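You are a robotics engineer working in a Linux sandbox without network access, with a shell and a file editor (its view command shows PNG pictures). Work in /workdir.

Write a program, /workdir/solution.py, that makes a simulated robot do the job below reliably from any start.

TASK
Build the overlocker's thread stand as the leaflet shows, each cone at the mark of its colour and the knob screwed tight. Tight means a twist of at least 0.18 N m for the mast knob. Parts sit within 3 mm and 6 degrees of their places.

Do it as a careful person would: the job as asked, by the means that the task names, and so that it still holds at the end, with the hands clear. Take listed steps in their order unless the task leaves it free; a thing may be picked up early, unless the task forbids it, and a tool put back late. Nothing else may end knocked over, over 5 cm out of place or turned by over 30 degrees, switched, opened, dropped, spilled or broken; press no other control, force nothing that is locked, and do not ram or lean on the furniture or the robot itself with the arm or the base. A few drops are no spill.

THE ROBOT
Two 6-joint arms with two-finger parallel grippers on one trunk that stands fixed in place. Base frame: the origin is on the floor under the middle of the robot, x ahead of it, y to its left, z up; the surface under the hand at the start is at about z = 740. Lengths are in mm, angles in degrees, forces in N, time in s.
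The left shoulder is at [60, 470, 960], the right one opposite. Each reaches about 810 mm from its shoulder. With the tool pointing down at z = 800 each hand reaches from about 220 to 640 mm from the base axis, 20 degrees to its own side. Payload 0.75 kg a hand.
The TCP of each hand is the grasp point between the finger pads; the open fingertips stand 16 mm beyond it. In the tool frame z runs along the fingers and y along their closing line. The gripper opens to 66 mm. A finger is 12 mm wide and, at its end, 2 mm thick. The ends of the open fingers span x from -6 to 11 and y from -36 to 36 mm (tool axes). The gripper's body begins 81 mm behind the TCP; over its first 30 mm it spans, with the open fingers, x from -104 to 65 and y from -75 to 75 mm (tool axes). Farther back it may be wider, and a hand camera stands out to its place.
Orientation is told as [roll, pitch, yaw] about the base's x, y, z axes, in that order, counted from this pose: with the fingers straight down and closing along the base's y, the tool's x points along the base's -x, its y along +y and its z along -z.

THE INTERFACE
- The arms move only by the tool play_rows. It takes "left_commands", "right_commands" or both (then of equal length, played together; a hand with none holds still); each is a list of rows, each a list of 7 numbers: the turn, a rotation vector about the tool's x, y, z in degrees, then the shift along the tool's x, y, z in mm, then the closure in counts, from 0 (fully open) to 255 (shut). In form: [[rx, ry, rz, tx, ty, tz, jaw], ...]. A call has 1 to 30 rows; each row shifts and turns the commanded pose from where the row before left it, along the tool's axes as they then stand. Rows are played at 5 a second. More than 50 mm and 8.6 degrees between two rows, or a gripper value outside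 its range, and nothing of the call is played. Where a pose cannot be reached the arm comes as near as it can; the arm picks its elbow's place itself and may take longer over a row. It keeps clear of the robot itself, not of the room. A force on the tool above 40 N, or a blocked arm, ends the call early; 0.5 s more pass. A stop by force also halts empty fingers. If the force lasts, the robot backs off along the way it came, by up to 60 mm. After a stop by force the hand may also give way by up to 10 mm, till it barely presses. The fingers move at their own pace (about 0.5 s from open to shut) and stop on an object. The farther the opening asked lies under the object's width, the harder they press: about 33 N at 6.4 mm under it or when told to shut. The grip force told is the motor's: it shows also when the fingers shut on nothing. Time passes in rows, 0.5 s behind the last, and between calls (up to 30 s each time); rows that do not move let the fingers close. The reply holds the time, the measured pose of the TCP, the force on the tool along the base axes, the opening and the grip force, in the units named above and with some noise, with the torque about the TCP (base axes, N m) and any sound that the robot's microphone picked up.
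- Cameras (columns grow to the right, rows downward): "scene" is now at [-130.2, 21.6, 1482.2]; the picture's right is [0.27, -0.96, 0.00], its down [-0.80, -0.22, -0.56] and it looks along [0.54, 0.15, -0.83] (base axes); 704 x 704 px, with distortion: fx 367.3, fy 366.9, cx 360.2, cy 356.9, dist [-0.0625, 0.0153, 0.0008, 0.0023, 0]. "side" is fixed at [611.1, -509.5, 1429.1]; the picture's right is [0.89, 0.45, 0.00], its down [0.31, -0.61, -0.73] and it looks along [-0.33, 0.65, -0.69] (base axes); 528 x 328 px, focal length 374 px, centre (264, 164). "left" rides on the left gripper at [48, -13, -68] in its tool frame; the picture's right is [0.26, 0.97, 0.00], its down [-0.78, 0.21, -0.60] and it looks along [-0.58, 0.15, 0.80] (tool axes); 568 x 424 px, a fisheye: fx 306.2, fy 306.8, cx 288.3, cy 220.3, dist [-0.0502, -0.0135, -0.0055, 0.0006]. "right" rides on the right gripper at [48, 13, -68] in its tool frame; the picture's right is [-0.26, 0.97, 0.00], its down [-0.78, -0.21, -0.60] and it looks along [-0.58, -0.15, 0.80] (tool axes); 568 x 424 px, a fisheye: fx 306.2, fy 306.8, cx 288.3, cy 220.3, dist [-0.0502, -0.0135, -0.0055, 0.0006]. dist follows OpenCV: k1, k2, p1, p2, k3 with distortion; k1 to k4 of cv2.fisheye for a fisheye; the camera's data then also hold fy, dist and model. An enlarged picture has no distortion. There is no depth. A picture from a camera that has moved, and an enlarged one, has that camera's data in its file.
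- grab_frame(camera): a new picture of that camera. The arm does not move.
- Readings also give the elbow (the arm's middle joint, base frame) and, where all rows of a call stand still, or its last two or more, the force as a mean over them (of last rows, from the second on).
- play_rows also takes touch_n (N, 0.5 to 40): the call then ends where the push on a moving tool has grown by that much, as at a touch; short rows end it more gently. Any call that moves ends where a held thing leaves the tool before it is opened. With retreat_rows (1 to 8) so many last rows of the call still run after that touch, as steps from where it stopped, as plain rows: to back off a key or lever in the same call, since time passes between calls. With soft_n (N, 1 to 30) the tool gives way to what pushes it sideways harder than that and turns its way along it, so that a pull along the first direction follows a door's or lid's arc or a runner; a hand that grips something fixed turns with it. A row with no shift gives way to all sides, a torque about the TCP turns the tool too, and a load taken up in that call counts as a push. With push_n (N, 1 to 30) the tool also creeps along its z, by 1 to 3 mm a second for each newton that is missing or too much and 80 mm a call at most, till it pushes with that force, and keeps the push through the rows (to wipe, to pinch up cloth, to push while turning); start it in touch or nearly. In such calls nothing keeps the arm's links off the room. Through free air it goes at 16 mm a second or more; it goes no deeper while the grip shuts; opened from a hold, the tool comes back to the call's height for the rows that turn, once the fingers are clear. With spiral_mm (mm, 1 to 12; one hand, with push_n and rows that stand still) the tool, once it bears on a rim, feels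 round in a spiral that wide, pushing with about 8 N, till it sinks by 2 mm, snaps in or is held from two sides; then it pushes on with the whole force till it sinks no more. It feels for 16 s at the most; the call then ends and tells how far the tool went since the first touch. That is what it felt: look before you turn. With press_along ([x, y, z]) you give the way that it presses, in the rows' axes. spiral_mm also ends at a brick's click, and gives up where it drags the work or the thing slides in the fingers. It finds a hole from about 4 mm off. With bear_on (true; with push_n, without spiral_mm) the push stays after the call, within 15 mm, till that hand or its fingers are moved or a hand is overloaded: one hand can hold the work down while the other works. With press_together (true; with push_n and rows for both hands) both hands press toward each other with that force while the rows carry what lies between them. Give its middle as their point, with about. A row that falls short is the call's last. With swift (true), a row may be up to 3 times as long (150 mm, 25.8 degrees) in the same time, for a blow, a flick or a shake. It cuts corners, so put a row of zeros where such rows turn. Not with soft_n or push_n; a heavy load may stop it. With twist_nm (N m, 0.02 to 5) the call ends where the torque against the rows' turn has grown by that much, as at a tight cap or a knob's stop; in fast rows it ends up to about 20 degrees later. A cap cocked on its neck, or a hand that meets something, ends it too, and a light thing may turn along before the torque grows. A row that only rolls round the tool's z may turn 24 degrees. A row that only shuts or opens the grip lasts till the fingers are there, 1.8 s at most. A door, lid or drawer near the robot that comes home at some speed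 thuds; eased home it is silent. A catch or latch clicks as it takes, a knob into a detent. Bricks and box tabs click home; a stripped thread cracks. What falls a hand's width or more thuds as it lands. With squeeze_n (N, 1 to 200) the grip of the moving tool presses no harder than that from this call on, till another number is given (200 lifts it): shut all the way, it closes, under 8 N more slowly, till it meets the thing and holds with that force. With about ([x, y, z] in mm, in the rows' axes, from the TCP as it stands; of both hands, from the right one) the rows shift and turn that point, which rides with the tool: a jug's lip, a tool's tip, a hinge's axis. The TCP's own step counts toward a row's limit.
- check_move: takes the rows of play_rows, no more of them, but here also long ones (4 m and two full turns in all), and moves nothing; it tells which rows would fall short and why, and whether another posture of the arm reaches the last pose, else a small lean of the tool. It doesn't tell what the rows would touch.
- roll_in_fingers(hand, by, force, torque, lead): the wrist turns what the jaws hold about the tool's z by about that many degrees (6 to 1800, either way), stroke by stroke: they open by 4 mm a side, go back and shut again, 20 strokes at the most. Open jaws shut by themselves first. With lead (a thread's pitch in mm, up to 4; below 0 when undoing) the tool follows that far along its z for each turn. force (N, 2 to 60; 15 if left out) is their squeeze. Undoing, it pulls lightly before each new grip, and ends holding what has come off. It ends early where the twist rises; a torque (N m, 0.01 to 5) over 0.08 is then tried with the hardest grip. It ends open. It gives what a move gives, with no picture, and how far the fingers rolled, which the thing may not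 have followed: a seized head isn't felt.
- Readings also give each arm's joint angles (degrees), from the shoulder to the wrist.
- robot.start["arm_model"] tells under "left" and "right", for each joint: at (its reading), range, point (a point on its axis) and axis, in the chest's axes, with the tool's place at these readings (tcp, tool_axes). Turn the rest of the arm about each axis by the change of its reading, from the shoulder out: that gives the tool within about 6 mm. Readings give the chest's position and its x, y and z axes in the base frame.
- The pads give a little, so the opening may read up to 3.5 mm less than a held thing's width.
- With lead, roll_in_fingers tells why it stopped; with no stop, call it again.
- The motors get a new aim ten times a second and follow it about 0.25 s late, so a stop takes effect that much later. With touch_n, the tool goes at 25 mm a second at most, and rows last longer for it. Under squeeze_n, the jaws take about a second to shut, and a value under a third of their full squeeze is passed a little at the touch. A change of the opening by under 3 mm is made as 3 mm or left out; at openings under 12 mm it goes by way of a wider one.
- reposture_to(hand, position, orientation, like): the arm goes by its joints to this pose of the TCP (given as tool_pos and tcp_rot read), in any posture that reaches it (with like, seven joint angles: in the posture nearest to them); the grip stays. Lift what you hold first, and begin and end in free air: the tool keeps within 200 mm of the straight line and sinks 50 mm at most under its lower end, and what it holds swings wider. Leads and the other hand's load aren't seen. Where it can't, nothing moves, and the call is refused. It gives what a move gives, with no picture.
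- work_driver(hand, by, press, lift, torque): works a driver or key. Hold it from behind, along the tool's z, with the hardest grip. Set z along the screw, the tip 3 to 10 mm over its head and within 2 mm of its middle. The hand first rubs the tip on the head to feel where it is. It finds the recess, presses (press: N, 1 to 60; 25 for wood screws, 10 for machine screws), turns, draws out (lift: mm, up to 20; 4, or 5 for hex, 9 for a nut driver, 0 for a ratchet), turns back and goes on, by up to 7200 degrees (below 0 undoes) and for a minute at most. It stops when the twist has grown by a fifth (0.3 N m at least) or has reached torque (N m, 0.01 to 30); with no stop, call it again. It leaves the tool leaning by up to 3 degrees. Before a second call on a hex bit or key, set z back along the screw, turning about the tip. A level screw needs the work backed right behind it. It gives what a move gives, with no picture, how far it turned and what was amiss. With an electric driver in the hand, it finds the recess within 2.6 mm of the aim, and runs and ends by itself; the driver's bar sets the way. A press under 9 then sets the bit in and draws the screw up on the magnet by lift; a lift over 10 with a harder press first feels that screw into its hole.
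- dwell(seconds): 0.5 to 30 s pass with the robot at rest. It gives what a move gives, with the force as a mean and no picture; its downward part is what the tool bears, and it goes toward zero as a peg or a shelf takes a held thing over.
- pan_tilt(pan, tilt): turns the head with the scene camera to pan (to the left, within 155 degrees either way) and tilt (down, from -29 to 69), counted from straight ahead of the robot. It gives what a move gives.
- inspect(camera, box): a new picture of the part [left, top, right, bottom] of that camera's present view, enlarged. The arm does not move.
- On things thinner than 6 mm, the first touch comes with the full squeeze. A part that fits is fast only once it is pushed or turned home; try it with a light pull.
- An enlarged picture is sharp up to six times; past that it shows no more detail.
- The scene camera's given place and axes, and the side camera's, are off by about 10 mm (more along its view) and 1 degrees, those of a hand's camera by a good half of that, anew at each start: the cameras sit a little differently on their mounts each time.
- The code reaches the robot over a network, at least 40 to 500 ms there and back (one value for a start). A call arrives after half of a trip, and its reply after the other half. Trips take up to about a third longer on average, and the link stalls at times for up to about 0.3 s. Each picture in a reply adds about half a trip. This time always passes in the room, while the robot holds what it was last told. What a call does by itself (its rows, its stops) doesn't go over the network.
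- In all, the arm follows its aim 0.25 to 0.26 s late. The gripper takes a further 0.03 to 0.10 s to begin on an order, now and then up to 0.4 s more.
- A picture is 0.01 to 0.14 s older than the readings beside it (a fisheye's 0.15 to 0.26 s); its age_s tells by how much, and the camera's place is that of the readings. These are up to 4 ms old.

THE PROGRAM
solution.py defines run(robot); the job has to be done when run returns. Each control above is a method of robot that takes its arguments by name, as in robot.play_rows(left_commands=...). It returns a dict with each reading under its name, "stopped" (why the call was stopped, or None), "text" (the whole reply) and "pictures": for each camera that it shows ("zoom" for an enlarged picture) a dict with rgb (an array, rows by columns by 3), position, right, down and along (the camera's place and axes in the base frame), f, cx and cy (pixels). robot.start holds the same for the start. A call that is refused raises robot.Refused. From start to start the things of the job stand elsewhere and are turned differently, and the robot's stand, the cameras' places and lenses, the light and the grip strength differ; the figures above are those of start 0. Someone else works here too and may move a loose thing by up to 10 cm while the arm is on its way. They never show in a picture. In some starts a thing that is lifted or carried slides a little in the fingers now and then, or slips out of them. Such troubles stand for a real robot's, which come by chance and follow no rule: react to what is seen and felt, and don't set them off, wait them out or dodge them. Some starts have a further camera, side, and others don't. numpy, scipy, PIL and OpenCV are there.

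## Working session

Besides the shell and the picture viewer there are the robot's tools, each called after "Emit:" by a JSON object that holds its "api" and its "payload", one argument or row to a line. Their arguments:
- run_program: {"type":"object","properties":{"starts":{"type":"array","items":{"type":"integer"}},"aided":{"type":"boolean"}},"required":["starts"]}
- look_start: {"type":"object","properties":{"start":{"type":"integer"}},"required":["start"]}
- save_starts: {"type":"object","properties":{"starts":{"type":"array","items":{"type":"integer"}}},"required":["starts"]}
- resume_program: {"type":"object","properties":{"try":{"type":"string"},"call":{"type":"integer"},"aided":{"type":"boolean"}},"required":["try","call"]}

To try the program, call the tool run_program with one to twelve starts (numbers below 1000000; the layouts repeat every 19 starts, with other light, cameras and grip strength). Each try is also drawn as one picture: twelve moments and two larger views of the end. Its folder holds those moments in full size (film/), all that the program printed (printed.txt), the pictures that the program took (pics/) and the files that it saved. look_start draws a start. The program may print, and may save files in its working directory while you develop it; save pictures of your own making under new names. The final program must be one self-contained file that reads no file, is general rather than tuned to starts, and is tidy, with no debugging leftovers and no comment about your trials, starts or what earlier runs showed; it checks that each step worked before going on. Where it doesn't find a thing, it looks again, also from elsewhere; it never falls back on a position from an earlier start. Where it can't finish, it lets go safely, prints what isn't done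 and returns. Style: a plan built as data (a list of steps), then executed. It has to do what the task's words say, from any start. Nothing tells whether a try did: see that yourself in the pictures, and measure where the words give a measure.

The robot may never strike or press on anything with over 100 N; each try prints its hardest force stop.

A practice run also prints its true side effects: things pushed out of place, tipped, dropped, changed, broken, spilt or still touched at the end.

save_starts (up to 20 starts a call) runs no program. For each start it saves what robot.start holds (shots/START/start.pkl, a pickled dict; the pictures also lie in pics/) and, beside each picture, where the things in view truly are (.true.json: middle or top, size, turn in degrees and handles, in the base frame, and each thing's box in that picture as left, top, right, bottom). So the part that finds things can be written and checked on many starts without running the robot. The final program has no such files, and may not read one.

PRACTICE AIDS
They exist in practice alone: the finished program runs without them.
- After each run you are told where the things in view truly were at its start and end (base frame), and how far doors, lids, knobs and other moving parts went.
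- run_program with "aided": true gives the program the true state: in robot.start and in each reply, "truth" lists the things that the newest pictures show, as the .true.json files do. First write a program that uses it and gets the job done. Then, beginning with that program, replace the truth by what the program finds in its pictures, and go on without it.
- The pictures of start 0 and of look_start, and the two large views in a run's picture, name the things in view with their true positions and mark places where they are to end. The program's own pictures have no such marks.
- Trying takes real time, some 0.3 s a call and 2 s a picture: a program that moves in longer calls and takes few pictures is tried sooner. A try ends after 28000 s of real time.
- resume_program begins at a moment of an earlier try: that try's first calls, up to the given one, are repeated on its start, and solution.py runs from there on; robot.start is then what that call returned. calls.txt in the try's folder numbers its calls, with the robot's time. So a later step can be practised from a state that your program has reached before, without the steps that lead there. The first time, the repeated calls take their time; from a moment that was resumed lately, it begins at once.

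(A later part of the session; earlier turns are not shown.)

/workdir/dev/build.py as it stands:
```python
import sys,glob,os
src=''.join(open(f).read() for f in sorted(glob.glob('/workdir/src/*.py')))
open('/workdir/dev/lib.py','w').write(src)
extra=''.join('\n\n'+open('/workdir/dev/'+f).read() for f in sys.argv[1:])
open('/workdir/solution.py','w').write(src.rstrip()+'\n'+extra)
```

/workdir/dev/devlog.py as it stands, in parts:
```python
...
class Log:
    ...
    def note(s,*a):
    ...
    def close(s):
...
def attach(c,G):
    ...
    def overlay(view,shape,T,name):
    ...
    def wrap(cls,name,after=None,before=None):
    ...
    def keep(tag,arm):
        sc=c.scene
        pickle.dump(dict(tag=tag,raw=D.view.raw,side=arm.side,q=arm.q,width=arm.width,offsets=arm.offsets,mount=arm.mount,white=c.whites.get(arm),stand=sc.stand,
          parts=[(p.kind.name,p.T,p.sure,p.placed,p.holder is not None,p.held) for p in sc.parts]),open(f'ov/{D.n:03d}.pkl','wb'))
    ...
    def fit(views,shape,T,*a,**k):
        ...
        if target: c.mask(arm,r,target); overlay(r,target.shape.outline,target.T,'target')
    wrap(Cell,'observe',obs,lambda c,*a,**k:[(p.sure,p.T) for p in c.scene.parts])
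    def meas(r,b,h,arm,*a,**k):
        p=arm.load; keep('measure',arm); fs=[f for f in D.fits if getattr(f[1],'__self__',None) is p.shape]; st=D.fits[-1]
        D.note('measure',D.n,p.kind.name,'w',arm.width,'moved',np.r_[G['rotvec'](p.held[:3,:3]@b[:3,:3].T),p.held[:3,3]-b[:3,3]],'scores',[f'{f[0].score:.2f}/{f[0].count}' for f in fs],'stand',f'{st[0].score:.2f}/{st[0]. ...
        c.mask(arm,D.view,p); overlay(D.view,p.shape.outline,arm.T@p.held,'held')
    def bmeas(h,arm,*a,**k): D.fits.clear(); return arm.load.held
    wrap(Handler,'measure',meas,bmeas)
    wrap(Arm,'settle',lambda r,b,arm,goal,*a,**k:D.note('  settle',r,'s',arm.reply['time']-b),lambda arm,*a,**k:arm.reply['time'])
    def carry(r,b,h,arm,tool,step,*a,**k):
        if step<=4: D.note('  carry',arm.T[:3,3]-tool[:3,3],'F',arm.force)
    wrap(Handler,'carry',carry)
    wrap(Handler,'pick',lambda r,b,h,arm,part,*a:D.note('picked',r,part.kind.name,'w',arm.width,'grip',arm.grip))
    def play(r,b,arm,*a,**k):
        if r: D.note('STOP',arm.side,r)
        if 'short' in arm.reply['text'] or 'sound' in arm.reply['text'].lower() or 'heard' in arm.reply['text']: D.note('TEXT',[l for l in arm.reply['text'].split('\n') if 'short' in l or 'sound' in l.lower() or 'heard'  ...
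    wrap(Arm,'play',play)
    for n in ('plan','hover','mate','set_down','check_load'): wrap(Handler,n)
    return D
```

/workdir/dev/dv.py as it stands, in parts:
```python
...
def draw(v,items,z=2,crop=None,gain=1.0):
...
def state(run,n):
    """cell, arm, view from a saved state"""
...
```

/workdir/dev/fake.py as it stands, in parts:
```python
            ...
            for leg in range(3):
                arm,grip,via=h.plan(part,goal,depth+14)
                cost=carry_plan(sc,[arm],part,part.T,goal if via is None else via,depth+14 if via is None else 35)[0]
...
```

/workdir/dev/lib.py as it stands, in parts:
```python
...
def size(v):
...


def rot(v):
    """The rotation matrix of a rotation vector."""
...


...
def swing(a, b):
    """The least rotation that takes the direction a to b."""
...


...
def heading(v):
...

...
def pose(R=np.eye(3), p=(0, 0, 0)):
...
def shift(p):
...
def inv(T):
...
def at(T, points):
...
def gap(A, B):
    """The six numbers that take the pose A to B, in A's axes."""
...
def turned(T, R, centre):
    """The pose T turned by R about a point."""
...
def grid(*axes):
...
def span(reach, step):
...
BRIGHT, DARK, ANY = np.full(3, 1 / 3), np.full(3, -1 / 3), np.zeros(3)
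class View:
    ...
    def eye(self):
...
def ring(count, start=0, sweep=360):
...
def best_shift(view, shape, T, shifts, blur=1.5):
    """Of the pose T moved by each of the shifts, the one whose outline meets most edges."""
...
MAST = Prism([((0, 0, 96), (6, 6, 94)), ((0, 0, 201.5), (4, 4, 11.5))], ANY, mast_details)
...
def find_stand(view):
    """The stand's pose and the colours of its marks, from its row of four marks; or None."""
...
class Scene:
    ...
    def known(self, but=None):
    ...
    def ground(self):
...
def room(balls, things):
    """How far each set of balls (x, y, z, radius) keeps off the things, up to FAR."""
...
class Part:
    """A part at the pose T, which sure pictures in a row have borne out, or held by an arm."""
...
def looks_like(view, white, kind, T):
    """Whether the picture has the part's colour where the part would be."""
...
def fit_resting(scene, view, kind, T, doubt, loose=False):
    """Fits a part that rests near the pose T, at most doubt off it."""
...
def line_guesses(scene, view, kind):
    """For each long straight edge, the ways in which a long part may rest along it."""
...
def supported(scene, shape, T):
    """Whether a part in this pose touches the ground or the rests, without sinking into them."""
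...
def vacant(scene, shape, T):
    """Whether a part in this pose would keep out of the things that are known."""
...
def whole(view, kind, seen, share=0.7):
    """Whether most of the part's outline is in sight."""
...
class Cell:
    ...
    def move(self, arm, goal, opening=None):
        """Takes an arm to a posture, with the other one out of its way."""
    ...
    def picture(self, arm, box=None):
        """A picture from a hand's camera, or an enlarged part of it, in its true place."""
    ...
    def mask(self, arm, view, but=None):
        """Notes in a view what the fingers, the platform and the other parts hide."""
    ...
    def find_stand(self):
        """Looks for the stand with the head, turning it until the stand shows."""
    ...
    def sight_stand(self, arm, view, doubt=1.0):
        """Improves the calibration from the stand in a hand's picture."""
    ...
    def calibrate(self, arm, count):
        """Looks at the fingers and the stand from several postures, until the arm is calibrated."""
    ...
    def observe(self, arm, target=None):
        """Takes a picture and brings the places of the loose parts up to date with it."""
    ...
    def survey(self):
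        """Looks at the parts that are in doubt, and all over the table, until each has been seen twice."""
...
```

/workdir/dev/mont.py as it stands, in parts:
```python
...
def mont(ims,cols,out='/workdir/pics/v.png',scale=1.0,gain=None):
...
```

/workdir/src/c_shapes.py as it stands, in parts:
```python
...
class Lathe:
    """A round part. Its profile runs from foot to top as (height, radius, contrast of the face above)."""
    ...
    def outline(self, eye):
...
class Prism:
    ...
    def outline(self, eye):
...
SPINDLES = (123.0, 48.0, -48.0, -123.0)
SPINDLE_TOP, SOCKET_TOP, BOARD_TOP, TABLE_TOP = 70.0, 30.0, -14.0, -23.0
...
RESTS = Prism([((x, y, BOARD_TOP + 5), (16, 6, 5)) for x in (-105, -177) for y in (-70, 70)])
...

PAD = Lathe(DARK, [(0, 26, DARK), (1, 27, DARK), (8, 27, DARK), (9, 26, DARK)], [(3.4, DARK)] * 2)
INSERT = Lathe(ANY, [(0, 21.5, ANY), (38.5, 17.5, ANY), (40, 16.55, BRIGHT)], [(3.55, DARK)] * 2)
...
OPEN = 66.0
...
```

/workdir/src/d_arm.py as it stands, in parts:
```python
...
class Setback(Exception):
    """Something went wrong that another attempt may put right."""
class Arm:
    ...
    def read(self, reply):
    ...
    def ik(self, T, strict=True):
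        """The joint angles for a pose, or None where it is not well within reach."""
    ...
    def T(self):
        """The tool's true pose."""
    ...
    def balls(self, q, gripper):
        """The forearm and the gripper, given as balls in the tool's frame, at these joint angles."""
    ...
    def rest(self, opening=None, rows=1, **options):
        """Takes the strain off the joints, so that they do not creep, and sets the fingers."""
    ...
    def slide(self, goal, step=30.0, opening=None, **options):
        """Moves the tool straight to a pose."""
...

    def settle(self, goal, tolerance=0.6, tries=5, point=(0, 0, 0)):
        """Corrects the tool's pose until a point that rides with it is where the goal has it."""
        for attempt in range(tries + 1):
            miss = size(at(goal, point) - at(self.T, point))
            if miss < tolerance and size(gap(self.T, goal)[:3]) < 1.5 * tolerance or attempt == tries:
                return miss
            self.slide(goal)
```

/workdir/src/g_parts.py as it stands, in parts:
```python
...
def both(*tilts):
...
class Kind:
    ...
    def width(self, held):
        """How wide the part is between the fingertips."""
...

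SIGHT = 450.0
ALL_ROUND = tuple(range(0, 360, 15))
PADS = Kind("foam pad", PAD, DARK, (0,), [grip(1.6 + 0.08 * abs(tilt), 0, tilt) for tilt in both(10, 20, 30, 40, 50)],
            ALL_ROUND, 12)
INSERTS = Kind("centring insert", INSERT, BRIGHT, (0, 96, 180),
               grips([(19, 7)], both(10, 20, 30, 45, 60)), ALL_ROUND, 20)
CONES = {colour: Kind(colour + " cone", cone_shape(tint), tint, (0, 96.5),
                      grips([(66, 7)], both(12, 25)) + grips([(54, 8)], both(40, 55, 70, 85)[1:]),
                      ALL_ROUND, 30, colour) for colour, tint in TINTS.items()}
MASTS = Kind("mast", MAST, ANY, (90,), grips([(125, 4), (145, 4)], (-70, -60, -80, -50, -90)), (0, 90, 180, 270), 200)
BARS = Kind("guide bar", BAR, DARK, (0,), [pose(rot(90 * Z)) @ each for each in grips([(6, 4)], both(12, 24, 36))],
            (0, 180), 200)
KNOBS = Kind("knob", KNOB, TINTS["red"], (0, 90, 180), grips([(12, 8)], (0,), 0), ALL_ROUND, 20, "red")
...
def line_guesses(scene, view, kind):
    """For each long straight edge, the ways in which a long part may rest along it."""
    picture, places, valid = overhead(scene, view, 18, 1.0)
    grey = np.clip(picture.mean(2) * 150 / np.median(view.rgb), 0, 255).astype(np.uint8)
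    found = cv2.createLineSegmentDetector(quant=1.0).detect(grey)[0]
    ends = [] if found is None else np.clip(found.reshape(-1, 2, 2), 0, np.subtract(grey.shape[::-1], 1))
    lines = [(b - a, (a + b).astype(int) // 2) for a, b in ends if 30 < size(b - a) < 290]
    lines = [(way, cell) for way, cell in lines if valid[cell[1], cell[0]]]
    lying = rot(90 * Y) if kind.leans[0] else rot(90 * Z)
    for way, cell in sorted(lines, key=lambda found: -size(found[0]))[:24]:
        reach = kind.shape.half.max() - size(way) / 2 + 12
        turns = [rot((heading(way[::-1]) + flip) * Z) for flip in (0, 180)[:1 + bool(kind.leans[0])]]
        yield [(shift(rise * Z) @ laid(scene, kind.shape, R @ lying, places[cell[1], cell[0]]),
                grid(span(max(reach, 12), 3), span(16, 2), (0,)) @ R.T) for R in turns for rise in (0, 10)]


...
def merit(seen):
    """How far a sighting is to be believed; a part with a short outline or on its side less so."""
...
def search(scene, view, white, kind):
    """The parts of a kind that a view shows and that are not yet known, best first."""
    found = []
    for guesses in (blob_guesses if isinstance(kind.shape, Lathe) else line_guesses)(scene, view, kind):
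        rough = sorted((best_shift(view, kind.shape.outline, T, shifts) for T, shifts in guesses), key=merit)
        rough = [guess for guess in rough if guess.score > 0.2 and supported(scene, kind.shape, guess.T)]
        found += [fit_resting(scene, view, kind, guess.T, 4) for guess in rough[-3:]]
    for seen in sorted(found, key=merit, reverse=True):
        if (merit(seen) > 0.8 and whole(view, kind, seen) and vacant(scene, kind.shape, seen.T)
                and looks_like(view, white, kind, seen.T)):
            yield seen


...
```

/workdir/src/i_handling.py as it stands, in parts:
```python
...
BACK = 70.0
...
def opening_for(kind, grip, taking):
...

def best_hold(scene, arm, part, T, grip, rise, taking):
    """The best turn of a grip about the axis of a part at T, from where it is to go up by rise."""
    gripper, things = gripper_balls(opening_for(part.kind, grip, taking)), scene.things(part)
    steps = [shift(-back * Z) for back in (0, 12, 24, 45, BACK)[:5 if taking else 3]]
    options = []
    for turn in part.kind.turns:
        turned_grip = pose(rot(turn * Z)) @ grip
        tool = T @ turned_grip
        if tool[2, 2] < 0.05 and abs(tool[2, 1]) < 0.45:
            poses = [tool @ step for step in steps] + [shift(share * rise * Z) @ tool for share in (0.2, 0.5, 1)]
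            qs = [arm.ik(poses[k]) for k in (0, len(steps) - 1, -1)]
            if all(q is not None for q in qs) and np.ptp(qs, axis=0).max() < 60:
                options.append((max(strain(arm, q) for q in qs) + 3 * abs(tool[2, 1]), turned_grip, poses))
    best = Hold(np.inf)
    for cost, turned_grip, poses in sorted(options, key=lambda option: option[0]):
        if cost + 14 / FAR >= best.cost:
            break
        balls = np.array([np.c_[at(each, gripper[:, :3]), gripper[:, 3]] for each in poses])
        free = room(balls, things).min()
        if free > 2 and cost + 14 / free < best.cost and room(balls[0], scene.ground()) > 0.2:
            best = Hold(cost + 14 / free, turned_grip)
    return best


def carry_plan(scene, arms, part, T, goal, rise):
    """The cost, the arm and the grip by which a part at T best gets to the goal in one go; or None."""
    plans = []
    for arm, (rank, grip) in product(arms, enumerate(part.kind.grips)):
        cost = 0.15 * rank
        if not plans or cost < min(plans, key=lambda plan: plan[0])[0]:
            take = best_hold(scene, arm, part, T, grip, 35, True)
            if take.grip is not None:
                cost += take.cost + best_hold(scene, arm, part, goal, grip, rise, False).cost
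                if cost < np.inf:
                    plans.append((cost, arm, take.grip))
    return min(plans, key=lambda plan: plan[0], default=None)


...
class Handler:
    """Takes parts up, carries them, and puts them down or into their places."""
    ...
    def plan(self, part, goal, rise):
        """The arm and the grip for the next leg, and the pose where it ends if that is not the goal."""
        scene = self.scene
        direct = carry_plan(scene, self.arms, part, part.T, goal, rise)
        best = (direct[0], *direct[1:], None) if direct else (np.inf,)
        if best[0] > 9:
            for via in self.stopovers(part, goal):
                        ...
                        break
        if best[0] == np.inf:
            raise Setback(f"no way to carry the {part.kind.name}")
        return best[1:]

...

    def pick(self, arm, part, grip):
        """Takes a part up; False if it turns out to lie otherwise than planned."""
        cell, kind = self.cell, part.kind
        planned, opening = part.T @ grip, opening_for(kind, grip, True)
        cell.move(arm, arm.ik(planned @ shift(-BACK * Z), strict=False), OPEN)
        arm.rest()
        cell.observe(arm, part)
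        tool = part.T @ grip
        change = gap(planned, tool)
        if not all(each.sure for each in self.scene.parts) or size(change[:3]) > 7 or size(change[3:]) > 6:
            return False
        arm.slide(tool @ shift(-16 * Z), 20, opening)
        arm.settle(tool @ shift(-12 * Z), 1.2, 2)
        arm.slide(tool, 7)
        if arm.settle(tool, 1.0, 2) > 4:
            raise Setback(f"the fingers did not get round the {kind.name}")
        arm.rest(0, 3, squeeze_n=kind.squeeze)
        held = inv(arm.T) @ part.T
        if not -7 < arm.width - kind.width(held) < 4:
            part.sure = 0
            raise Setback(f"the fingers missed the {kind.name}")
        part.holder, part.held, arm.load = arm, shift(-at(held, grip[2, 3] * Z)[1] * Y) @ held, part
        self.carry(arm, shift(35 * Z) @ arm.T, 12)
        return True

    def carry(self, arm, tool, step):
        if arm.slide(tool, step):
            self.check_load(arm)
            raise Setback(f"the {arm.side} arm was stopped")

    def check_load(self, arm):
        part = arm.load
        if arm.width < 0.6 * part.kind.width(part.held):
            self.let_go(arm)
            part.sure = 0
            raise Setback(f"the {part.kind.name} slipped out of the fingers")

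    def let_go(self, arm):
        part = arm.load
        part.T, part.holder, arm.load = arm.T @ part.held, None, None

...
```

```bash
cd /workdir; python3 - <<'E'
p='src/c_shapes.py'; s=open(p).read()
s=s.replace("""PAD = Lathe(DARK, [(0, 26, DARK), (1, 27, DARK), (8, 27, DARK), (9, 26, DARK)], [(3.4, DARK)] * 2)""",
"""PAD = Lathe(DARK, [(0, 26, DARK), (1, 27, DARK), (8, 27, DARK), (9, 26, ANY)], [(3.4, DARK)] * 2)""")
open(p,'w').write(s)

p='src/g_parts.py'; s=open(p).read()
s=s.replace("""            ALL_ROUND, 12)""","""            ALL_ROUND, 4)""")
s=s.replace('''

SIGHT = 450.0''','''
    def outline_in_hand(self, held, opening):
        """The outline as the fingers leave it: foam is squashed to their opening."""
        give = max(0, 1 - opening / self.width(held)) if self.shape is PAD else 0
        squash = np.eye(9)
        squash[:6, :6] -= give * np.kron(np.eye(2), np.outer(held[1, :3], held[1, :3]))
        return lambda eye: self.shape.outline(eye) @ squash


SIGHT = 450.0''')
s=s.replace('''    """For each long straight edge, the ways in which a long part may rest along it."""
''','''    """For each pair of rests and each long straight edge, the ways in which a long part may lie there."""
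    lying, flips = (rot(90 * Y), (0, 180)) if kind.leans[0] else (rot(90 * Z), (0,))
    for x in np.unique(RESTS.boxes[:, 0, 0]):
        turns = [rot((90 + flip) * Z) @ lying for flip in flips]
        yield [(scene.stand @ pose(R, (x, 0, RESTS.height + 6) - R @ kind.shape.middle),
                grid(span(10, 2), span(15, 3), (0,))) for R in turns]
''')
s=s.replace("""    lying = rot(90 * Y) if kind.leans[0] else rot(90 * Z)
    for way""","""    for way""")
s=s.replace("for flip in (0, 180)[:1 + bool(kind.leans[0])]]","for flip in flips]")
s=s.replace("if (merit(seen) > 0.8 and whole","if (merit(seen) > (0.75 if kind is BARS else 0.8) and whole")
open(p,'w').write(s)

p='src/d_arm.py'; s=open(p).read()
a=s.index("    def settle(")
s=s[:a]+'''    def settle(self, goal, tolerance, tries, point=(0, 0, 0), slack=1.0):
        """Corrects the pose until a point that rides with the tool is in place; its height may be slacker."""
        for attempt in range(tries + 1):
            miss = size((at(goal, point) - at(self.T, point)) / (1, 1, slack))
            if miss < tolerance or attempt == tries:
                return miss
            self.slide(goal)


'''
open(p,'w').write(s)

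p='src/i_handling.py'; s=open(p).read()
s=s.replace("def best_hold(scene, arm, part, T, grip, rise, taking):","def best_hold(scene, arm, part, T, grip, rise, taking=False):")
s=s.replace("goal, grip, rise, False).cost","goal, grip, rise).cost")
s=s.replace("room(balls[0], scene.ground()) > 0.2:","room(balls[0], scene.ground()) > (-5 if part.holder else 0.2):")
a=s.index("    def pick(self")
s=s[:a]+'''    def pick(self, arm, part, grip):
        """Takes a part up; False if it turns out to lie otherwise than planned."""
        cell, kind = self.cell, part.kind
        planned = part.T @ grip
        cell.move(arm, arm.ik(planned @ shift(-BACK * Z), strict=False), OPEN)
        arm.rest()
        cell.observe(arm, part)
        tool = part.T @ grip
        change = gap(planned, tool)
        if not all(each.sure for each in self.scene.parts) or size(change[:3]) > 7 or size(change[3:]) > 6:
            return False
        self.carry(arm, tool @ shift(-14 * Z), 20, opening_for(kind, grip, True))
        arm.settle(tool @ shift(-10 * Z), 1.5, 2, slack=2)
        self.carry(arm, tool, 5)
        if arm.settle(tool, 1.5, 2) > 4:
            raise Setback(f"the fingers did not get round the {kind.name}")
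        arm.rest(0, 3, squeeze_n=kind.squeeze)
        held = inv(arm.T) @ part.T
        if not 0.7 * kind.width(held) < arm.width < kind.width(held) + 4:
            part.sure = 0
            raise Setback(f"the fingers missed the {kind.name}")
        part.holder, part.held, arm.load = arm, shift(-at(held, grip[2, 3] * Z)[1] * Y) @ held, part
        self.carry(arm, shift(35 * Z) @ arm.T, 12)
        return True

    def carry(self, arm, tool, step, opening=None):
        if arm.slide(tool, step, opening):
            raise Setback(f"the {arm.side} arm was stopped")

    def holds(self, arm):
        """Whether the arm still has its load; if not, the part counts as lost."""
        part = arm.load
        if part and arm.width < 0.6 * part.kind.width(part.held):
            self.let_go(arm)
            part.sure = 0
        return arm.load is not None

    def let_go(self, arm):
        part = arm.load
        part.T, part.holder, arm.load = arm.T @ part.held, None, None

    def measure(self, arm):
        """Measures how the part sits in the hand, and improves the calibration on the stand."""
        cell, part = self.cell, arm.load
        view = cell.picture(arm)
        cell.mask(arm, view, part)
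        tool, shape = arm.T, part.kind.outline_in_hand(part.held, arm.width)
        pivot, sightings = tool @ shift((3.5, 0, 12)), []
        for turn, slid in [(0, 2)] + [(turn, 11) for turn in both(10, 20, 32)]:
            guess = turned(tool @ part.held, rot(turn * tool[:3, 1]), pivot[:3, 3])
            shifts = grid(span(slid, 1), (0,), span(slid, 1)) @ tool[:3, :3].T
            guess = best_shift(view, shape, guess, shifts, 2.5).T
            seen = fit([view], shape, guess, (2, 6, 2, 3, 1, 3), 12, pivot, 0.7)
            sightings.append((merit(seen) - 0.005 * size(gap(tool @ part.held, seen.T)), seen))
            if sightings[-1][0] > 0.65:
                break
        belief, seen = max(sightings, key=lambda sighting: sighting[0])
        if belief < 0.4 or not self.holds(arm):
            raise Setback(f"the {part.kind.name} does not show in the hand")
        part.held = inv(tool) @ seen.T
        cell.sight_stand(arm, view)

    def lined_up(self, arm, goal):
        """The tool's pose that has the part at the goal, with the least turn."""
        part = arm.load
        now = arm.T @ part.held
        R = swing(now[:3, 2], goal[:3, 2]) @ now[:3, :3]
        if isinstance(part.shape, Prism):
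            period = 360 / len(part.kind.turns)
            R = rot(-wrap(heading(goal[:3, :3].T @ R[:, 0]), period) * goal[:3, 2]) @ R
        return pose(R, goal[:3, 3]) @ inv(part.held)

    def hover(self, arm, place, rise):
        """Carries the part to rise over its place, and measures it there."""
        part = arm.load
        for _ in range(3):
            held = part.held
            hold = best_hold(self.scene, arm, part, place(), inv(held), rise)
            if hold.grip is None:
                raise Setback(f"the {part.kind.name} sits badly in the hand")
            self.cell.move(arm, arm.ik(shift(rise * Z) @ place() @ hold.grip))
            arm.rest()
            self.measure(arm)
            if size(gap(held, part.held)[:3]) < 6:
                return

    def set_down(self, arm, T):
        """Puts the part down on the table in this pose."""
        local = inv(self.scene.stand) @ T
        self.hover(arm, lambda: self.scene.stand @ local, 35)
        self.seat(arm, self.lined_up(arm, self.scene.stand @ local))
        self.release(arm)

    def seat(self, arm, tool):
        """Lowers the load, the last of the way slowly, until it bears on what is under it."""
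        if arm.T[2, 3] > tool[2, 3] + 12:
            self.carry(arm, shift(8 * Z) @ tool, 12)
        self.carry(arm, shift(-0.8 * Z) @ tool, 4)

    def release(self, arm):
        part = arm.load
        arm.rest(opening_for(part.kind, inv(part.held), False), 2)
        self.let_go(arm)
        self.withdraw(arm)

    def withdraw(self, arm):
        tool = arm.T
        for back, step in ((20, 8), (BACK, 25), (45, 25)):
            if arm.ik(tool @ shift(-back * Z)) is not None and gap(tool, arm.T)[5] > 10 - back:
                arm.slide(tool @ shift(-back * Z), step, learn=False)

    def mate(self, arm, place, depth, test):
        """Lowers the part test mm into its place, which is depth deep, trying anew where it catches."""
        part = arm.load
        self.hover(arm, place, depth + 14)
        for offset in [np.zeros(3)] * 2 + list(1.3 * ring(6)[[0, 3, 1, 4, 2, 5]]) + list(2.4 * ring(6)):
            tool = shift(offset) @ self.lined_up(arm, place())
            self.carry(arm, shift((depth + 7) * Z) @ tool, 6)
            self.carry(arm, shift((depth + 4) * Z) @ tool, 6)
            arm.settle(shift((depth + 3) * Z) @ tool, 0.8, 3, part.held[:3, 3], slack=3)
            self.carry(arm, shift((depth - test) * Z) @ tool, 3)
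            self.measure(arm)
            if (inv(place()) @ arm.T @ part.held)[2, 3] < depth - test + 3:
                return
            self.carry(arm, shift((depth + 12) * Z) @ self.lined_up(arm, place()), 8)
            arm.rest()
            self.measure(arm)
        raise Setback(f"the {part.kind.name} does not go in")


'''
open(p,'w').write(s)
E
cat > src/j_job.py <<'E'
# ---------------------------------------------------------------- the job

@dataclass
class Step:
    """A part goes down by depth to its place: y along the stand, and z over its base."""

    kind: Kind
    y: float
    z: float
    depth: float
    test: float = 8.0


def plan_for(colours):
    """The leaflet's steps, for the colours of the marks at the spindles."""
    return ([Step(PADS, y, 0, SPINDLE_TOP) for y in SPINDLES]
            + [Step(INSERTS, y, PAD.height, SPINDLE_TOP - PAD.height) for y in SPINDLES]
            + [Step(CONES[colour], y, PAD.height, SPINDLE_TOP - PAD.height) for y, colour in zip(SPINDLES, colours)]
            + [Step(MASTS, 0, 0, SOCKET_TOP), Step(BARS, 0, 190, 23, 17), Step(KNOBS, 0, 202, 11, 4)])


class Fitter(Handler):
    """Carries out the steps of the plan."""

    def place(self, step):
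        return self.scene.stand @ shift((0, step.y, step.z))

    def choose(self, step):
        """The part for a step, and the arm, the grip and the stopover for its next leg."""
        loose = [part for part in self.scene.parts if part.kind is step.kind and not part.placed]
        for part in sorted(loose, key=lambda part: size(part.middle - self.arms[0].shoulder)):
            leg = self.plan(part, self.place(step), step.depth + 14)
            if leg:
                return part, *leg
        raise Setback(f"no way to carry the {step.kind.name}")

    def advance(self, step):
        """Takes the step's part one leg on; True once it is in its place."""
        self.cell.survey()
        part, arm, grip, via = self.choose(step)
        if not self.pick(arm, part, grip):
            return False
        if via is not None:
            self.set_down(arm, via)
            return False
        self.mate(arm, lambda: self.place(step), step.depth, step.test)
        self.seat(arm, self.lined_up(arm, self.place(step)))
        self.release(arm)
        return self.confirm(arm, part, step)

    def confirm(self, arm, part, step):
        """Looks whether the part sits in its place."""
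        arm.rest()
        view = self.cell.picture(arm)
        self.cell.sight_stand(arm, view)
        self.cell.mask(arm, view, part)
        seen = fit([view], part.shape.outline, self.place(step), (2, 2, 2, 2, 2, 3), 10, noise=0.7)
        part.T, part.placed = self.place(step), True
        return True

    def recover(self):
        """Frees the hands after a setback."""
        for arm in self.arms:
            if self.holds(arm):
                raise Setback("still holding")
            arm.rest(OPEN)

    def perform(self, step):
        for _ in range(10):
            try:
                if self.advance(step):
                    return
            except Setback as setback:
                print(f"{step.kind.name}: {setback}")
                self.recover()
        raise Setback(f"the {step.kind.name} could not be fitted")
E
python3 - <<'E'
p='/workdir/src/i_handling.py'; s=open(p).read()
s=s.replace("""        if best[0] == np.inf:
            raise Setback(f"no way to carry the {part.kind.name}")
        return best[1:]""","        return best[1:]")
s=s.replace('''and the pose where it ends if that is not the goal."""''','''and its end if that is not the goal; empty if none will do."""''')
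open(p,'w').write(s)
p='/workdir/dev/devlog.py'; s=open(p).read()
s=s.replace("fs=[f for f in D.fits if getattr(f[1],'__self__',None) is p.shape]; st=D.fits[-1]","fs=D.fits[:-1]; st=D.fits[-1]")
s=s.replace("overlay(D.view,p.shape.outline,arm.T@p.held,'held')","overlay(D.view,p.kind.outline_in_hand(p.held,arm.width),arm.T@p.held,'held')")
s=s.replace("gap(st[2],st[0].T)[3:])","gap(st[2],st[0].T)[3:],'at',(inv(c.scene.stand)@arm.T@p.held)[:3,3])")
s=s.replace("stand=sc.stand,","stand=sc.stand,colours=sc.colours,")
s=s.replace("""    wrap(Arm,'settle',lambda r,b,arm,goal,*a,**k:D.note('  settle',r,'s',arm.reply['time']-b),lambda arm,*a,**k:arm.reply['time'])
    def carry(r,b,h,arm,tool,step,*a,**k):
        if step<=4: D.note('  carry',arm.T[:3,3]-tool[:3,3],'F',arm.force)
    wrap(Handler,'carry',carry)
""","""    def slide(r,b,arm,goal,step=30,*a,**k):
        if k.get('learn',True): D.note('    slide',step,'by',round(float(np.linalg.norm(goal[:3,3]-b[:3,3]))),'err',arm.T[:3,3]-goal[:3,3],'q',(10*(arm.joints-arm.ik(goal,False))).round().astype(int),'F',arm.force.round().astype(int))
    wrap(Arm,'slide',slide,lambda arm,*a,**k:arm.T)
    def conf(r,b,h,arm,part,step):
        f=D.fits[-1]; keep('confirm',arm); D.note('confirm',D.n,r,part.kind.name,f'{f[0].score:.2f}/{f[0].count}',gap(h.place(step),f[0].T)); overlay(D.view,part.shape.outline,f[0].T,'placed')
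    wrap(G['Fitter'],'confirm',conf)
    wrap(G['Fitter'],'choose',lambda r,b,h,step:D.note('PLAN',step.kind.name,step.y,r[1].side,'from',at(inv(c.scene.stand),r[0].middle).round(),'tilt',round(G['angle'](r[2][:3,2],-G['Z'])),None if r[3] is None else (inv(c.scene.stand)@r[3])[:3,2:].T.round(1).ravel()))
""")
s=s.replace("('plan','hover','mate','set_down','check_load')","('hover','mate','set_down','carry')")
open(p,'w').write(s)
E
cat > dev/devrun.py <<'E'
import sys; sys.path.insert(0,"/workdir/dev")
def run(robot):
    import harness
    harness.run(robot,globals())
E
cat > dev/harness.py <<'E'
"""Development run: the job with logging and checkpoints. /workdir/dev/opts.py sets RESUME, STOP, HOOK."""
import pickle, os, types, traceback, numpy as np, devlog
class Counter:
    def __init__(s,robot,n): s.robot,s.n,s.start,s.Refused=robot,n,robot.start,robot.Refused; s.truth=None
    def __getattr__(s,name):
        f=getattr(s.robot,name)
        def g(**k):
            s.n+=1; r=f(**k)
            if 'truth' in r: s.truth=r['truth']
            return r
        return g
def dump(c,robot,k):
    arms=[{n:v for n,v in a.__dict__.items() if n not in ('robot','load','reply')}|{'reply':{n:v for n,v in a.reply.items() if n!='pictures'}} for a in c.arms]
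    cal=c.calibration; i=c.arms.index
    S=dict(n=robot.n,k=k,arms=arms,start={n:v for n,v in robot.start.items() if n!='truth'},whites=[c.whites.get(a) for a in c.arms],stand=c.scene.stand,colours=c.scene.colours,
      cal=dict(guess=cal.guess,stand=cal.stand,x=cal.x,sightings=[(i(s[0]),*s[1:]) for s in cal.sightings]),
      parts=[{n:v for n,v in p.__dict__.items() if n not in('kind','holder')}|{'kind':p.kind.name} for p in c.scene.parts])
    pickle.dump(S,open(f'ck{k:02d}.pkl','wb'))
def load(path,robot,G):
    S=pickle.load(open(path,'rb')); robot.start=S['start']; robot.n=S['n']; c=G['Cell'](robot)
    for a,d,w in zip(c.arms,S['arms'],S['whites']): a.__dict__.update(d); c.whites[a]=w
    c.scene=G['Scene'](S['stand'],S['colours']); cal=c.calibration=G['Calibration'](c.arms,S['stand'])
    cal.__dict__.update(S['cal']); cal.sightings=[(c.arms[s[0]],*s[1:]) for s in cal.sightings]
    K={k.name:k for k in [*G['CONES'].values(),*[G[n] for n in ('KNOBS','PADS','INSERTS','BARS','MASTS')]]}
    for d in S['parts']:
        p=G['Part'](K[d['kind']]); p.__dict__.update({n:v for n,v in d.items() if n!='kind'}); c.scene.parts.append(p)
    return c,S['k']
def run(robot,G):
    O=dict(RESUME=None,STOP=99,SKIP=(),HOOK=None); exec(open('/workdir/dev/opts.py').read(),O)
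    robot=Counter(robot,0); k0=0
    if O['RESUME']: c,k0=load('/workdir/runs/'+O['RESUME'],robot,G)
    else: c=G['Cell'](robot)
    D=devlog.attach(c,G); G['print']=lambda *a:D.note('PRINT',*a)
    try:
        if not O['RESUME']:
            c.find_stand(); c.calibrate(c.arms[0],6); c.calibrate(c.arms[1],3)
            c.scene.parts=[G['Part'](k) for k in [*G['CONES'].values(),G['KNOBS'],*[G['PADS']]*4,G['BARS'],*[G['INSERTS']]*4,G['MASTS']]]
            c.survey()
        h=G['Fitter'](c); plan=G['plan_for'](c.scene.colours)
        for k,step in enumerate(plan):
            if k<k0 or k in O['SKIP']: continue
            dump(c,robot,k); D.note('STEP',k,'call',robot.n)
            if k>=O['STOP']: break
            h.perform(step)
        else: dump(c,robot,15); D.note('STEP',15,'call',robot.n)
        if O['HOOK']: O['HOOK'](c,h,D,G,robot,plan)
    except G['Setback'] as e: D.note('GAVE UP',e); print(e)
    except Exception: D.note(traceback.format_exc()); print(traceback.format_exc()[-600:])
    finally: D.close()
E
echo "STOP=15" > dev/opts.py; cd dev; python3 build.py devrun.py; sed -i "s/arm,grip,via=h.plan(part,goal,depth+14)/leg=h.plan(part,goal,depth+14)\n                if not leg: raise Setback('')\n                arm,grip,via=leg/" fake.py; python3 - <<'E'
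from dv import *
c,a,v=state('007_start1',31); a.load.held=shift((11.7,0.1,11.9))@a.load.held; b=a.load.held; c.sight_stand=lambda *a:0
Handler(c).measure(a); print(gap(b,a.load.held))
c,a,v=state('007_start0',16); c.mask(a,v)
for k in (BARS,MASTS): print([(s.score,at(inv(c.scene.stand),s.T[:3,3])) for s in search(c.scene,v,c.whites[a],k)])
E
```

```text
[-2.17 -1.4  -1.   -0.73  0.9   1.36]
[(0.7804878048780488, array([-177.14,   -0.22,   -3.76])), (0.7804878048780488, array([-177.13,   -0.21,   -3.76])), (0.7804878048780488, array([-177.14,   -0.2 ,   -3.75]))]
[]
```

```bash
cd /workdir/dev; cat > t12.py <<'E'
from dv import *
c,a,v=state('007_start0',16); c.mask(a,v); sc=c.scene; ims=[]
for g in list(line_guesses(sc,v,MASTS))[:2]:
    for T,sh in g:
        r=best_shift(v,MAST.outline,T,sh); f=fit_resting(sc,v,MASTS,r.T,4)
        print(round(r.score,2),round(f.score,2),f.count,at(inv(sc.stand),at(f.T,MAST.middle)),f.T[:3,2],supported(sc,MAST,r.T),whole(v,MASTS,f),vacant(sc,MAST,f.T),looks_like(v,c.whites[a],MASTS,f.T))
        ims.append(draw(v,[(MAST.outline,f.T)],2,20,1.3))
mont(ims[2:],2)
E
python3 t12.py
```

```text
0.4 0.57 86 [-164.39   -0.02    2.06] [0.01 1.   0.  ] True True True False
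0.48 0.48 90 [-164.57   13.84    2.28] [ 0.02 -1.   -0.01] True True True False
0.7 0.58 132 [-104.52   -0.42    1.34] [-0.02  1.    0.  ] True True True True
0.67 0.73 132 [-104.67   -2.89    1.9 ] [ 0.01 -1.    0.  ] True True True True
```

View /workdir/pics/v.png

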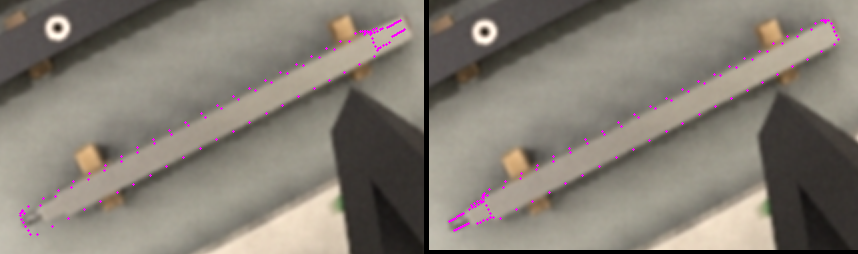

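Emit:
{"api": "run_program", "payload": {
  "starts": [0,1],
  "aided": true
}}

```text
start 0: the program ran to its end; ended at 290 s after 152 calls; force stops 0; side effects: none; picture: runs/008_start0/film.png
truly, at the start (base frame, mm): foam pad middle [462.0, -30.0, 753.0], turned -90.0 degrees; centring insert middle [292.0, -10.0, 769.0], turned -90.0 degrees; yellow overlock cone middle [442.0, 445.0, 801.0], turned -90.0 degrees; foam pad middle [483.0, -140.0, 753.0], turned 6.0 degrees; centring insert middle [414.0, -202.0, 765.0], turned -104.0 degrees; green overlock cone middle [355.0, 675.0, 764.0], turned 173.0 degrees; foam pad middle [375.0, -30.0, 753.0], turned -90.0 degrees; centring insert middle [217.0, -10.0, 769.0], turned -90.0 degrees; red overlock cone middle [446.0, 583.0, 801.0], turned 79.0 degrees; foam pad middle [375.0, -120.0, 753.0], turned -90.0 degrees; centring insert middle [280.0, -139.0, 769.0], turned -130.0 degrees; blue overlock cone middle [347.0, 445.0, 801.0], turned -90.0 degrees; square mast middle [302.0, 204.0, 765.0], turned 177.0 degrees; thread guide bar middle [230.0, 205.0, 765.0], turned -90.0 degrees; mast knob middle [309.0, 374.0, 759.0], turned 54.0 degrees; thread stand base middle [407.0, 205.0, 791.0], turned -90.0 degrees
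truly, at the end (base frame, mm): foam pad middle [462.0, -30.0, 753.0], turned -90.0 degrees; centring insert middle [292.0, -10.0, 769.0], turned -90.0 degrees; yellow overlock cone middle [442.0, 445.0, 801.0], turned -90.0 degrees; foam pad middle [483.0, -140.0, 753.0], turned 6.0 degrees; centring insert middle [414.0, -202.0, 765.0], turned -104.0 degrees; green overlock cone middle [355.0, 675.0, 764.0], turned 173.0 degrees; foam pad middle [375.0, -30.0, 753.0], turned -90.0 degrees; centring insert middle [217.0, -10.0, 769.0], turned -90.0 degrees; red overlock cone middle [446.0, 583.0, 801.0], turned 79.0 degrees; foam pad middle [375.0, -120.0, 753.0], turned -90.0 degrees; centring insert middle [280.0, -139.0, 769.0], turned -130.0 degrees; blue overlock cone middle [347.0, 445.0, 801.0], turned -90.0 degrees; square mast middle [302.0, 204.0, 765.0], turned 177.0 degrees; thread guide bar middle [230.0, 205.0, 765.0], turned -90.0 degrees; mast knob middle [309.0, 374.0, 759.0], turned 54.0 degrees; ribbon reel middle [567.0, -510.0, 749.0], turned -75.0 degrees
not found: foam pad, foam pad, foam pad

start 1: the program ran to its end; ended at 334 s after 172 calls; force stops 0; side effects: none; picture: runs/008_start1/film.png
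truly, at the start (base frame, mm): foam pad middle [512.0, -80.0, 753.0], turned -90.0 degrees; centring insert middle [346.0, -224.0, 769.0], turned 86.0 degrees; yellow overlock cone middle [472.0, 395.0, 801.0], turned 177.0 degrees; foam pad middle [567.0, -160.0, 750.0], turned -37.0 degrees; centring insert middle [326.0, 3.0, 769.0], turned -5.0 degrees; green overlock cone middle [323.0, 471.0, 801.0], turned -77.0 degrees; foam pad middle [432.0, -245.0, 751.0], turned -92.0 degrees; centring insert middle [354.0, -115.0, 769.0], turned 148.0 degrees; red overlock cone middle [526.0, 505.0, 801.0], turned -173.0 degrees; foam pad middle [433.0, -163.0, 753.0], turned -123.0 degrees; centring insert middle [267.0, -145.0, 769.0], turned -90.0 degrees; blue overlock cone middle [397.0, 395.0, 801.0], turned -90.0 degrees; square mast middle [352.0, 154.0, 765.0], turned 178.0 degrees; thread guide bar middle [280.0, 155.0, 765.0], turned -90.0 degrees; mast knob middle [297.0, 375.0, 759.0], turned -90.0 degrees; thread stand board middle [392.0, 155.0, 749.0], turned -90.0 degrees
truly, at the end (base frame, mm): foam pad middle [512.0, -80.0, 753.0], turned -90.0 degrees; centring insert middle [346.0, -224.0, 769.0], turned 86.0 degrees; yellow overlock cone middle [472.0, 395.0, 801.0], turned 177.0 degrees; foam pad middle [567.0, -160.0, 750.0], turned -37.0 degrees; centring insert middle [326.0, 3.0, 769.0], turned -5.0 degrees; green overlock cone middle [323.0, 471.0, 801.0], turned -77.0 degrees; foam pad middle [432.0, -245.0, 751.0], turned -92.0 degrees; centring insert middle [354.0, -115.0, 769.0], turned 148.0 degrees; red overlock cone middle [526.0, 505.0, 801.0], turned -173.0 degrees; foam pad middle [433.0, -163.0, 753.0], turned -123.0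 degrees; centring insert middle [267.0, -145.0, 769.0], turned -90.0 degrees; blue overlock cone middle [397.0, 395.0, 801.0], turned -90.0 degrees; square mast middle [352.0, 154.0, 765.0], turned 178.0 degrees; thread guide bar middle [280.0, 155.0, 765.0], turned -90.0 degrees; mast knob middle [297.0, 375.0, 759.0], turned -90.0 degrees; ribbon reel middle [617.0, -560.0, 749.0], turned -75.0 degrees
not found: foam pad
```

```bash
cd /workdir/dev; cat > t13.py <<'E'
from dv import *
import lib
V={'old':Lathe(DARK, [(0, 26, DARK), (1, 27, DARK), (8, 27, DARK), (9, 26, DARK)], [(3.4, DARK)] * 2),
'any':Lathe(DARK, [(0, 26, DARK), (1, 27, DARK), (8, 27, DARK), (9, 26, ANY)], [(3.4, DARK)] * 2),
'any2':Lathe(DARK, [(0, 26, DARK), (1, 27, DARK), (8, 27, ANY), (9, 26, ANY)], [(3.4, DARK)] * 2),
'allany':Lathe(ANY, [(0, 26, ANY), (1, 27, ANY), (8, 27, ANY), (9, 26, ANY)], [(3.4, DARK)] * 2)}
for name,sh in V.items():
    PADS.shape=lib.PAD=sh; out=[]
    for run,n in (('007_start0',14),('007_start0',29),('007_start1',15),('007_start1',30)):
        c,a,v=state(run,n)
        for p in c.scene.known():
            if p.kind is PADS:
                c.mask(a,v,p); f=fit_resting(c.scene,v,PADS,p.T,4)
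                if whole(v,PADS,f): out.append(round(f.score,2))
    c,a,v=state('007_start1',31); a.load.held=shift((11.7,0.1,11.9))@a.load.held; c.mask(a,v,a.load)
    f=fit([v],PADS.outline_in_hand(a.load.held,a.width),a.T@a.load.held,(2,6,2,3,1,3),12,a.T@shift((3.5,0,12)),0.7)
    c,a,v=state('007_start1',33); c.mask(a,v,a.load)
    g=fit([v],PADS.outline_in_hand(a.load.held,a.width),a.T@a.load.held,(2,6,2,3,1,3),12,a.T@shift((3.5,0,12)),0.7)
    print(name,out,round(f.score,2),f.count,round(g.score,2),g.count)
E
python3 t13.py; cut -c1-250 ../runs/008_start0/notes.txt | head -12
```

```text
old [1.0, 1.0, 1.0, 1.0, 1.0, 1.0, 1.0, 0.95, 1.0, 1.0, 1.0, 0.95, 0.94, 1.0] 0.58 55 0.63 60
any [0.74, 0.72, 0.78, 0.85, 0.72, 0.64, 0.72, 0.71, 0.73, 0.8, 0.62, 0.87, 0.75] 0.96 69 0.63 82
any2 [0.93, 0.91, 0.9, 0.93, 0.94, 0.95, 0.78, 0.9, 0.93, 0.9, 0.89, 0.62, 0.85, 0.95] 0.74 69 0.9 61
allany [1.0, 1.0, 1.0, 1.0, 1.0, 1.0, 1.0, 0.97, 1.0, 1.0, 1.0, 0.97, 0.94, 1.0] 0.93 55 0.69 59
66 observe 14 right centring insert:found[-127. -344.    6.]/0 centring insert:found[-115. -214.    6.]/0 mast:found[-104.   -1.    2.]/90
78 observe 15 right centring insert:found[   7. -407.    1.]/16 centring insert:found[-191. -214.    6.]/0
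88 observe 16 left blue cone:found[-59. 243.  37.]/0 knob:found[-97. 170.  -5.]/0 foam pad:found[  56. -236.  -10.]/1 guide bar:found[-177.   -0.    2.]/0
99 observe 17 left yellow cone:found[ 35. 240.  38.]/0 green cone:found[-52. 472.  -1.]/96
105 observe 18 left red cone:found[ 39. 378.  37.]/1
110 observe 19 left
113 observe 20 left
120 observe 21 left foam pad:LOST[  56. -236.  -10.]/1
125 observe 22 left
132 observe 23 right
140 observe 24 left foam pad:found[ -32. -326.   -9.]/0
150 observe 25 right foam pad:LOST[ -32. -326.   -9.]/0
```

```bash
cd /workdir; sed -i 's/^PAD = Lathe.*/PAD = Lathe(ANY, [(0, 26, ANY), (1, 27, ANY), (8, 27, ANY), (9, 26, ANY)], [(3.4, DARK)] * 2)/' src/c_shapes.py; cd dev; python3 build.py devrun.py; python3 - <<'E'
from dv import *
for run,n in (('007_start0',14),('007_start0',18),('007_start1',14),('007_start1',15),('007_start1',19)):
    c,a,v=state(run,n); c.scene.parts=[p for p in c.scene.parts if p.kind is not PADS]; c.mask(a,v); out=[]
    for s in search(c.scene,v,c.whites[a],PADS):
        c.scene.parts.append(Part(PADS,s.T,1)); out.append((round(s.score,2),at(inv(c.scene.stand),s.T[:3,3]).round()))
    print(run,n,out)
E
```

```text
007_start0 14 [(1.0, array([  74., -344.,  -11.])), (1.0, array([ -32., -324.,  -14.])), (1.0, array([ -32., -234.,  -14.]))]
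007_start0 18 []
007_start1 14 [(1.0, array([ -24., -317.,  -14.])), (1.0, array([ -25., -398.,  -16.])), (1.0, array([ 108., -314.,  -18.]))]
007_start1 15 [(1.0, array([  55., -235.,  -14.])), (1.0, array([ -24., -318.,  -14.])), (1.0, array([ 108., -315.,  -17.])), (0.98, array([ -25., -398.,  -14.]))]
007_start1 19 []
```

Emit:
{"api": "run_program", "payload": {
  "starts": [0,1],
  "aided": true
}}

```text
start 0: the program ran to its end; ended at 125 s after 66 calls; force stops 0; side effects: none; picture: runs/009_start0/film.png
truly, at the start (base frame, mm): foam pad middle [462.0, -30.0, 753.0], turned -90.0 degrees; centring insert middle [292.0, -10.0, 769.0], turned -90.0 degrees; yellow overlock cone middle [442.0, 445.0, 801.0], turned -90.0 degrees; foam pad middle [483.0, -140.0, 753.0], turned 6.0 degrees; centring insert middle [414.0, -202.0, 765.0], turned -104.0 degrees; green overlock cone middle [355.0, 675.0, 764.0], turned 173.0 degrees; foam pad middle [375.0, -30.0, 753.0], turned -90.0 degrees; centring insert middle [217.0, -10.0, 769.0], turned -90.0 degrees; red overlock cone middle [446.0, 583.0, 801.0], turned 79.0 degrees; foam pad middle [375.0, -120.0, 753.0], turned -90.0 degrees; centring insert middle [280.0, -139.0, 769.0], turned -130.0 degrees; blue overlock cone middle [347.0, 445.0, 801.0], turned -90.0 degrees; square mast middle [302.0, 204.0, 765.0], turned 177.0 degrees; thread guide bar middle [230.0, 205.0, 765.0], turned -90.0 degrees; mast knob middle [309.0, 374.0, 759.0], turned 54.0 degrees; thread stand base middle [407.0, 205.0, 791.0], turned -90.0 degrees
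truly, at the end (base frame, mm): foam pad middle [462.0, -30.0, 753.0], turned -90.0 degrees; centring insert middle [292.0, -10.0, 769.0], turned -90.0 degrees; yellow overlock cone middle [442.0, 445.0, 801.0], turned -90.0 degrees; foam pad middle [483.0, -140.0, 753.0], turned 6.0 degrees; centring insert middle [414.0, -202.0, 765.0], turned -104.0 degrees; green overlock cone middle [355.0, 675.0, 764.0], turned 173.0 degrees; foam pad middle [375.0, -30.0, 753.0], turned -90.0 degrees; centring insert middle [217.0, -10.0, 769.0], turned -90.0 degrees; red overlock cone middle [446.0, 583.0, 801.0], turned 79.0 degrees; foam pad middle [375.0, -120.0, 753.0], turned -90.0 degrees; centring insert middle [280.0, -139.0, 769.0], turned -130.0 degrees; blue overlock cone middle [347.0, 445.0, 801.0], turned -90.0 degrees; square mast middle [302.0, 204.0, 765.0], turned 177.0 degrees; thread guide bar middle [230.0, 205.0, 765.0], turned -90.0 degrees; mast knob middle [309.0, 374.0, 759.0], turned 54.0 degrees; thread stand board middle [342.0, 205.0, 749.0], turned -90.0 degrees
not found: mast

start 1: the program ran to its end; ended at 781 s after 534 calls; force stops 0; side effects: none; picture: runs/009_start1/film.png
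truly, at the start (base frame, mm): foam pad middle [512.0, -80.0, 753.0], turned -90.0 degrees; centring insert middle [346.0, -224.0, 769.0], turned 86.0 degrees; yellow overlock cone middle [472.0, 395.0, 801.0], turned 177.0 degrees; foam pad middle [567.0, -160.0, 750.0], turned -37.0 degrees; centring insert middle [326.0, 3.0, 769.0], turned -5.0 degrees; green overlock cone middle [323.0, 471.0, 801.0], turned -77.0 degrees; foam pad middle [432.0, -245.0, 751.0], turned -92.0 degrees; centring insert middle [354.0, -115.0, 769.0], turned 148.0 degrees; red overlock cone middle [526.0, 505.0, 801.0], turned -173.0 degrees; foam pad middle [433.0, -163.0, 753.0], turned -123.0 degrees; centring insert middle [267.0, -145.0, 769.0], turned -90.0 degrees; blue overlock cone middle [397.0, 395.0, 801.0], turned -90.0 degrees; square mast middle [352.0, 154.0, 765.0], turned 178.0 degrees; thread guide bar middle [280.0, 155.0, 765.0], turned -90.0 degrees; mast knob middle [297.0, 375.0, 759.0], turned -90.0 degrees; thread stand board middle [392.0, 155.0, 749.0], turned -90.0 degrees
truly, at the end (base frame, mm): foam pad middle [457.0, 278.0, 767.0], turned 145.0 degrees; centring insert middle [457.0, 32.0, 792.0], turned -33.0 degrees; yellow overlock cone middle [457.0, 277.0, 824.0], turned 163.0 degrees; foam pad middle [457.0, 32.0, 767.0], turned 22.0 degrees; centring insert middle [456.0, 278.0, 792.0], turned 26.0 degrees; green overlock cone middle [456.0, 203.0, 824.0], turned -133.0 degrees; foam pad middle [457.0, 107.0, 767.0], turned 47.0 degrees; centring insert middle [457.0, 107.0, 792.0], turned 74.0 degrees; red overlock cone middle [457.0, 107.0, 824.0], turned 146.0 degrees; foam pad middle [457.0, 204.0, 767.0], turned -79.0 degrees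; centring insert middle [457.0, 203.0, 792.0], turned 76.0 degrees; blue overlock cone middle [456.0, 33.0, 824.0], turned -73.0 degrees; square mast middle [457.0, 155.0, 869.0], turned 0.0 degrees; thread guide bar middle [457.0, 156.0, 959.0], turned -90.0 degrees; mast knob middle [457.0, 155.0, 981.0], turned -161.0 degrees; thread stand base middle [457.0, 155.0, 791.0], turned -90.0 degrees
```

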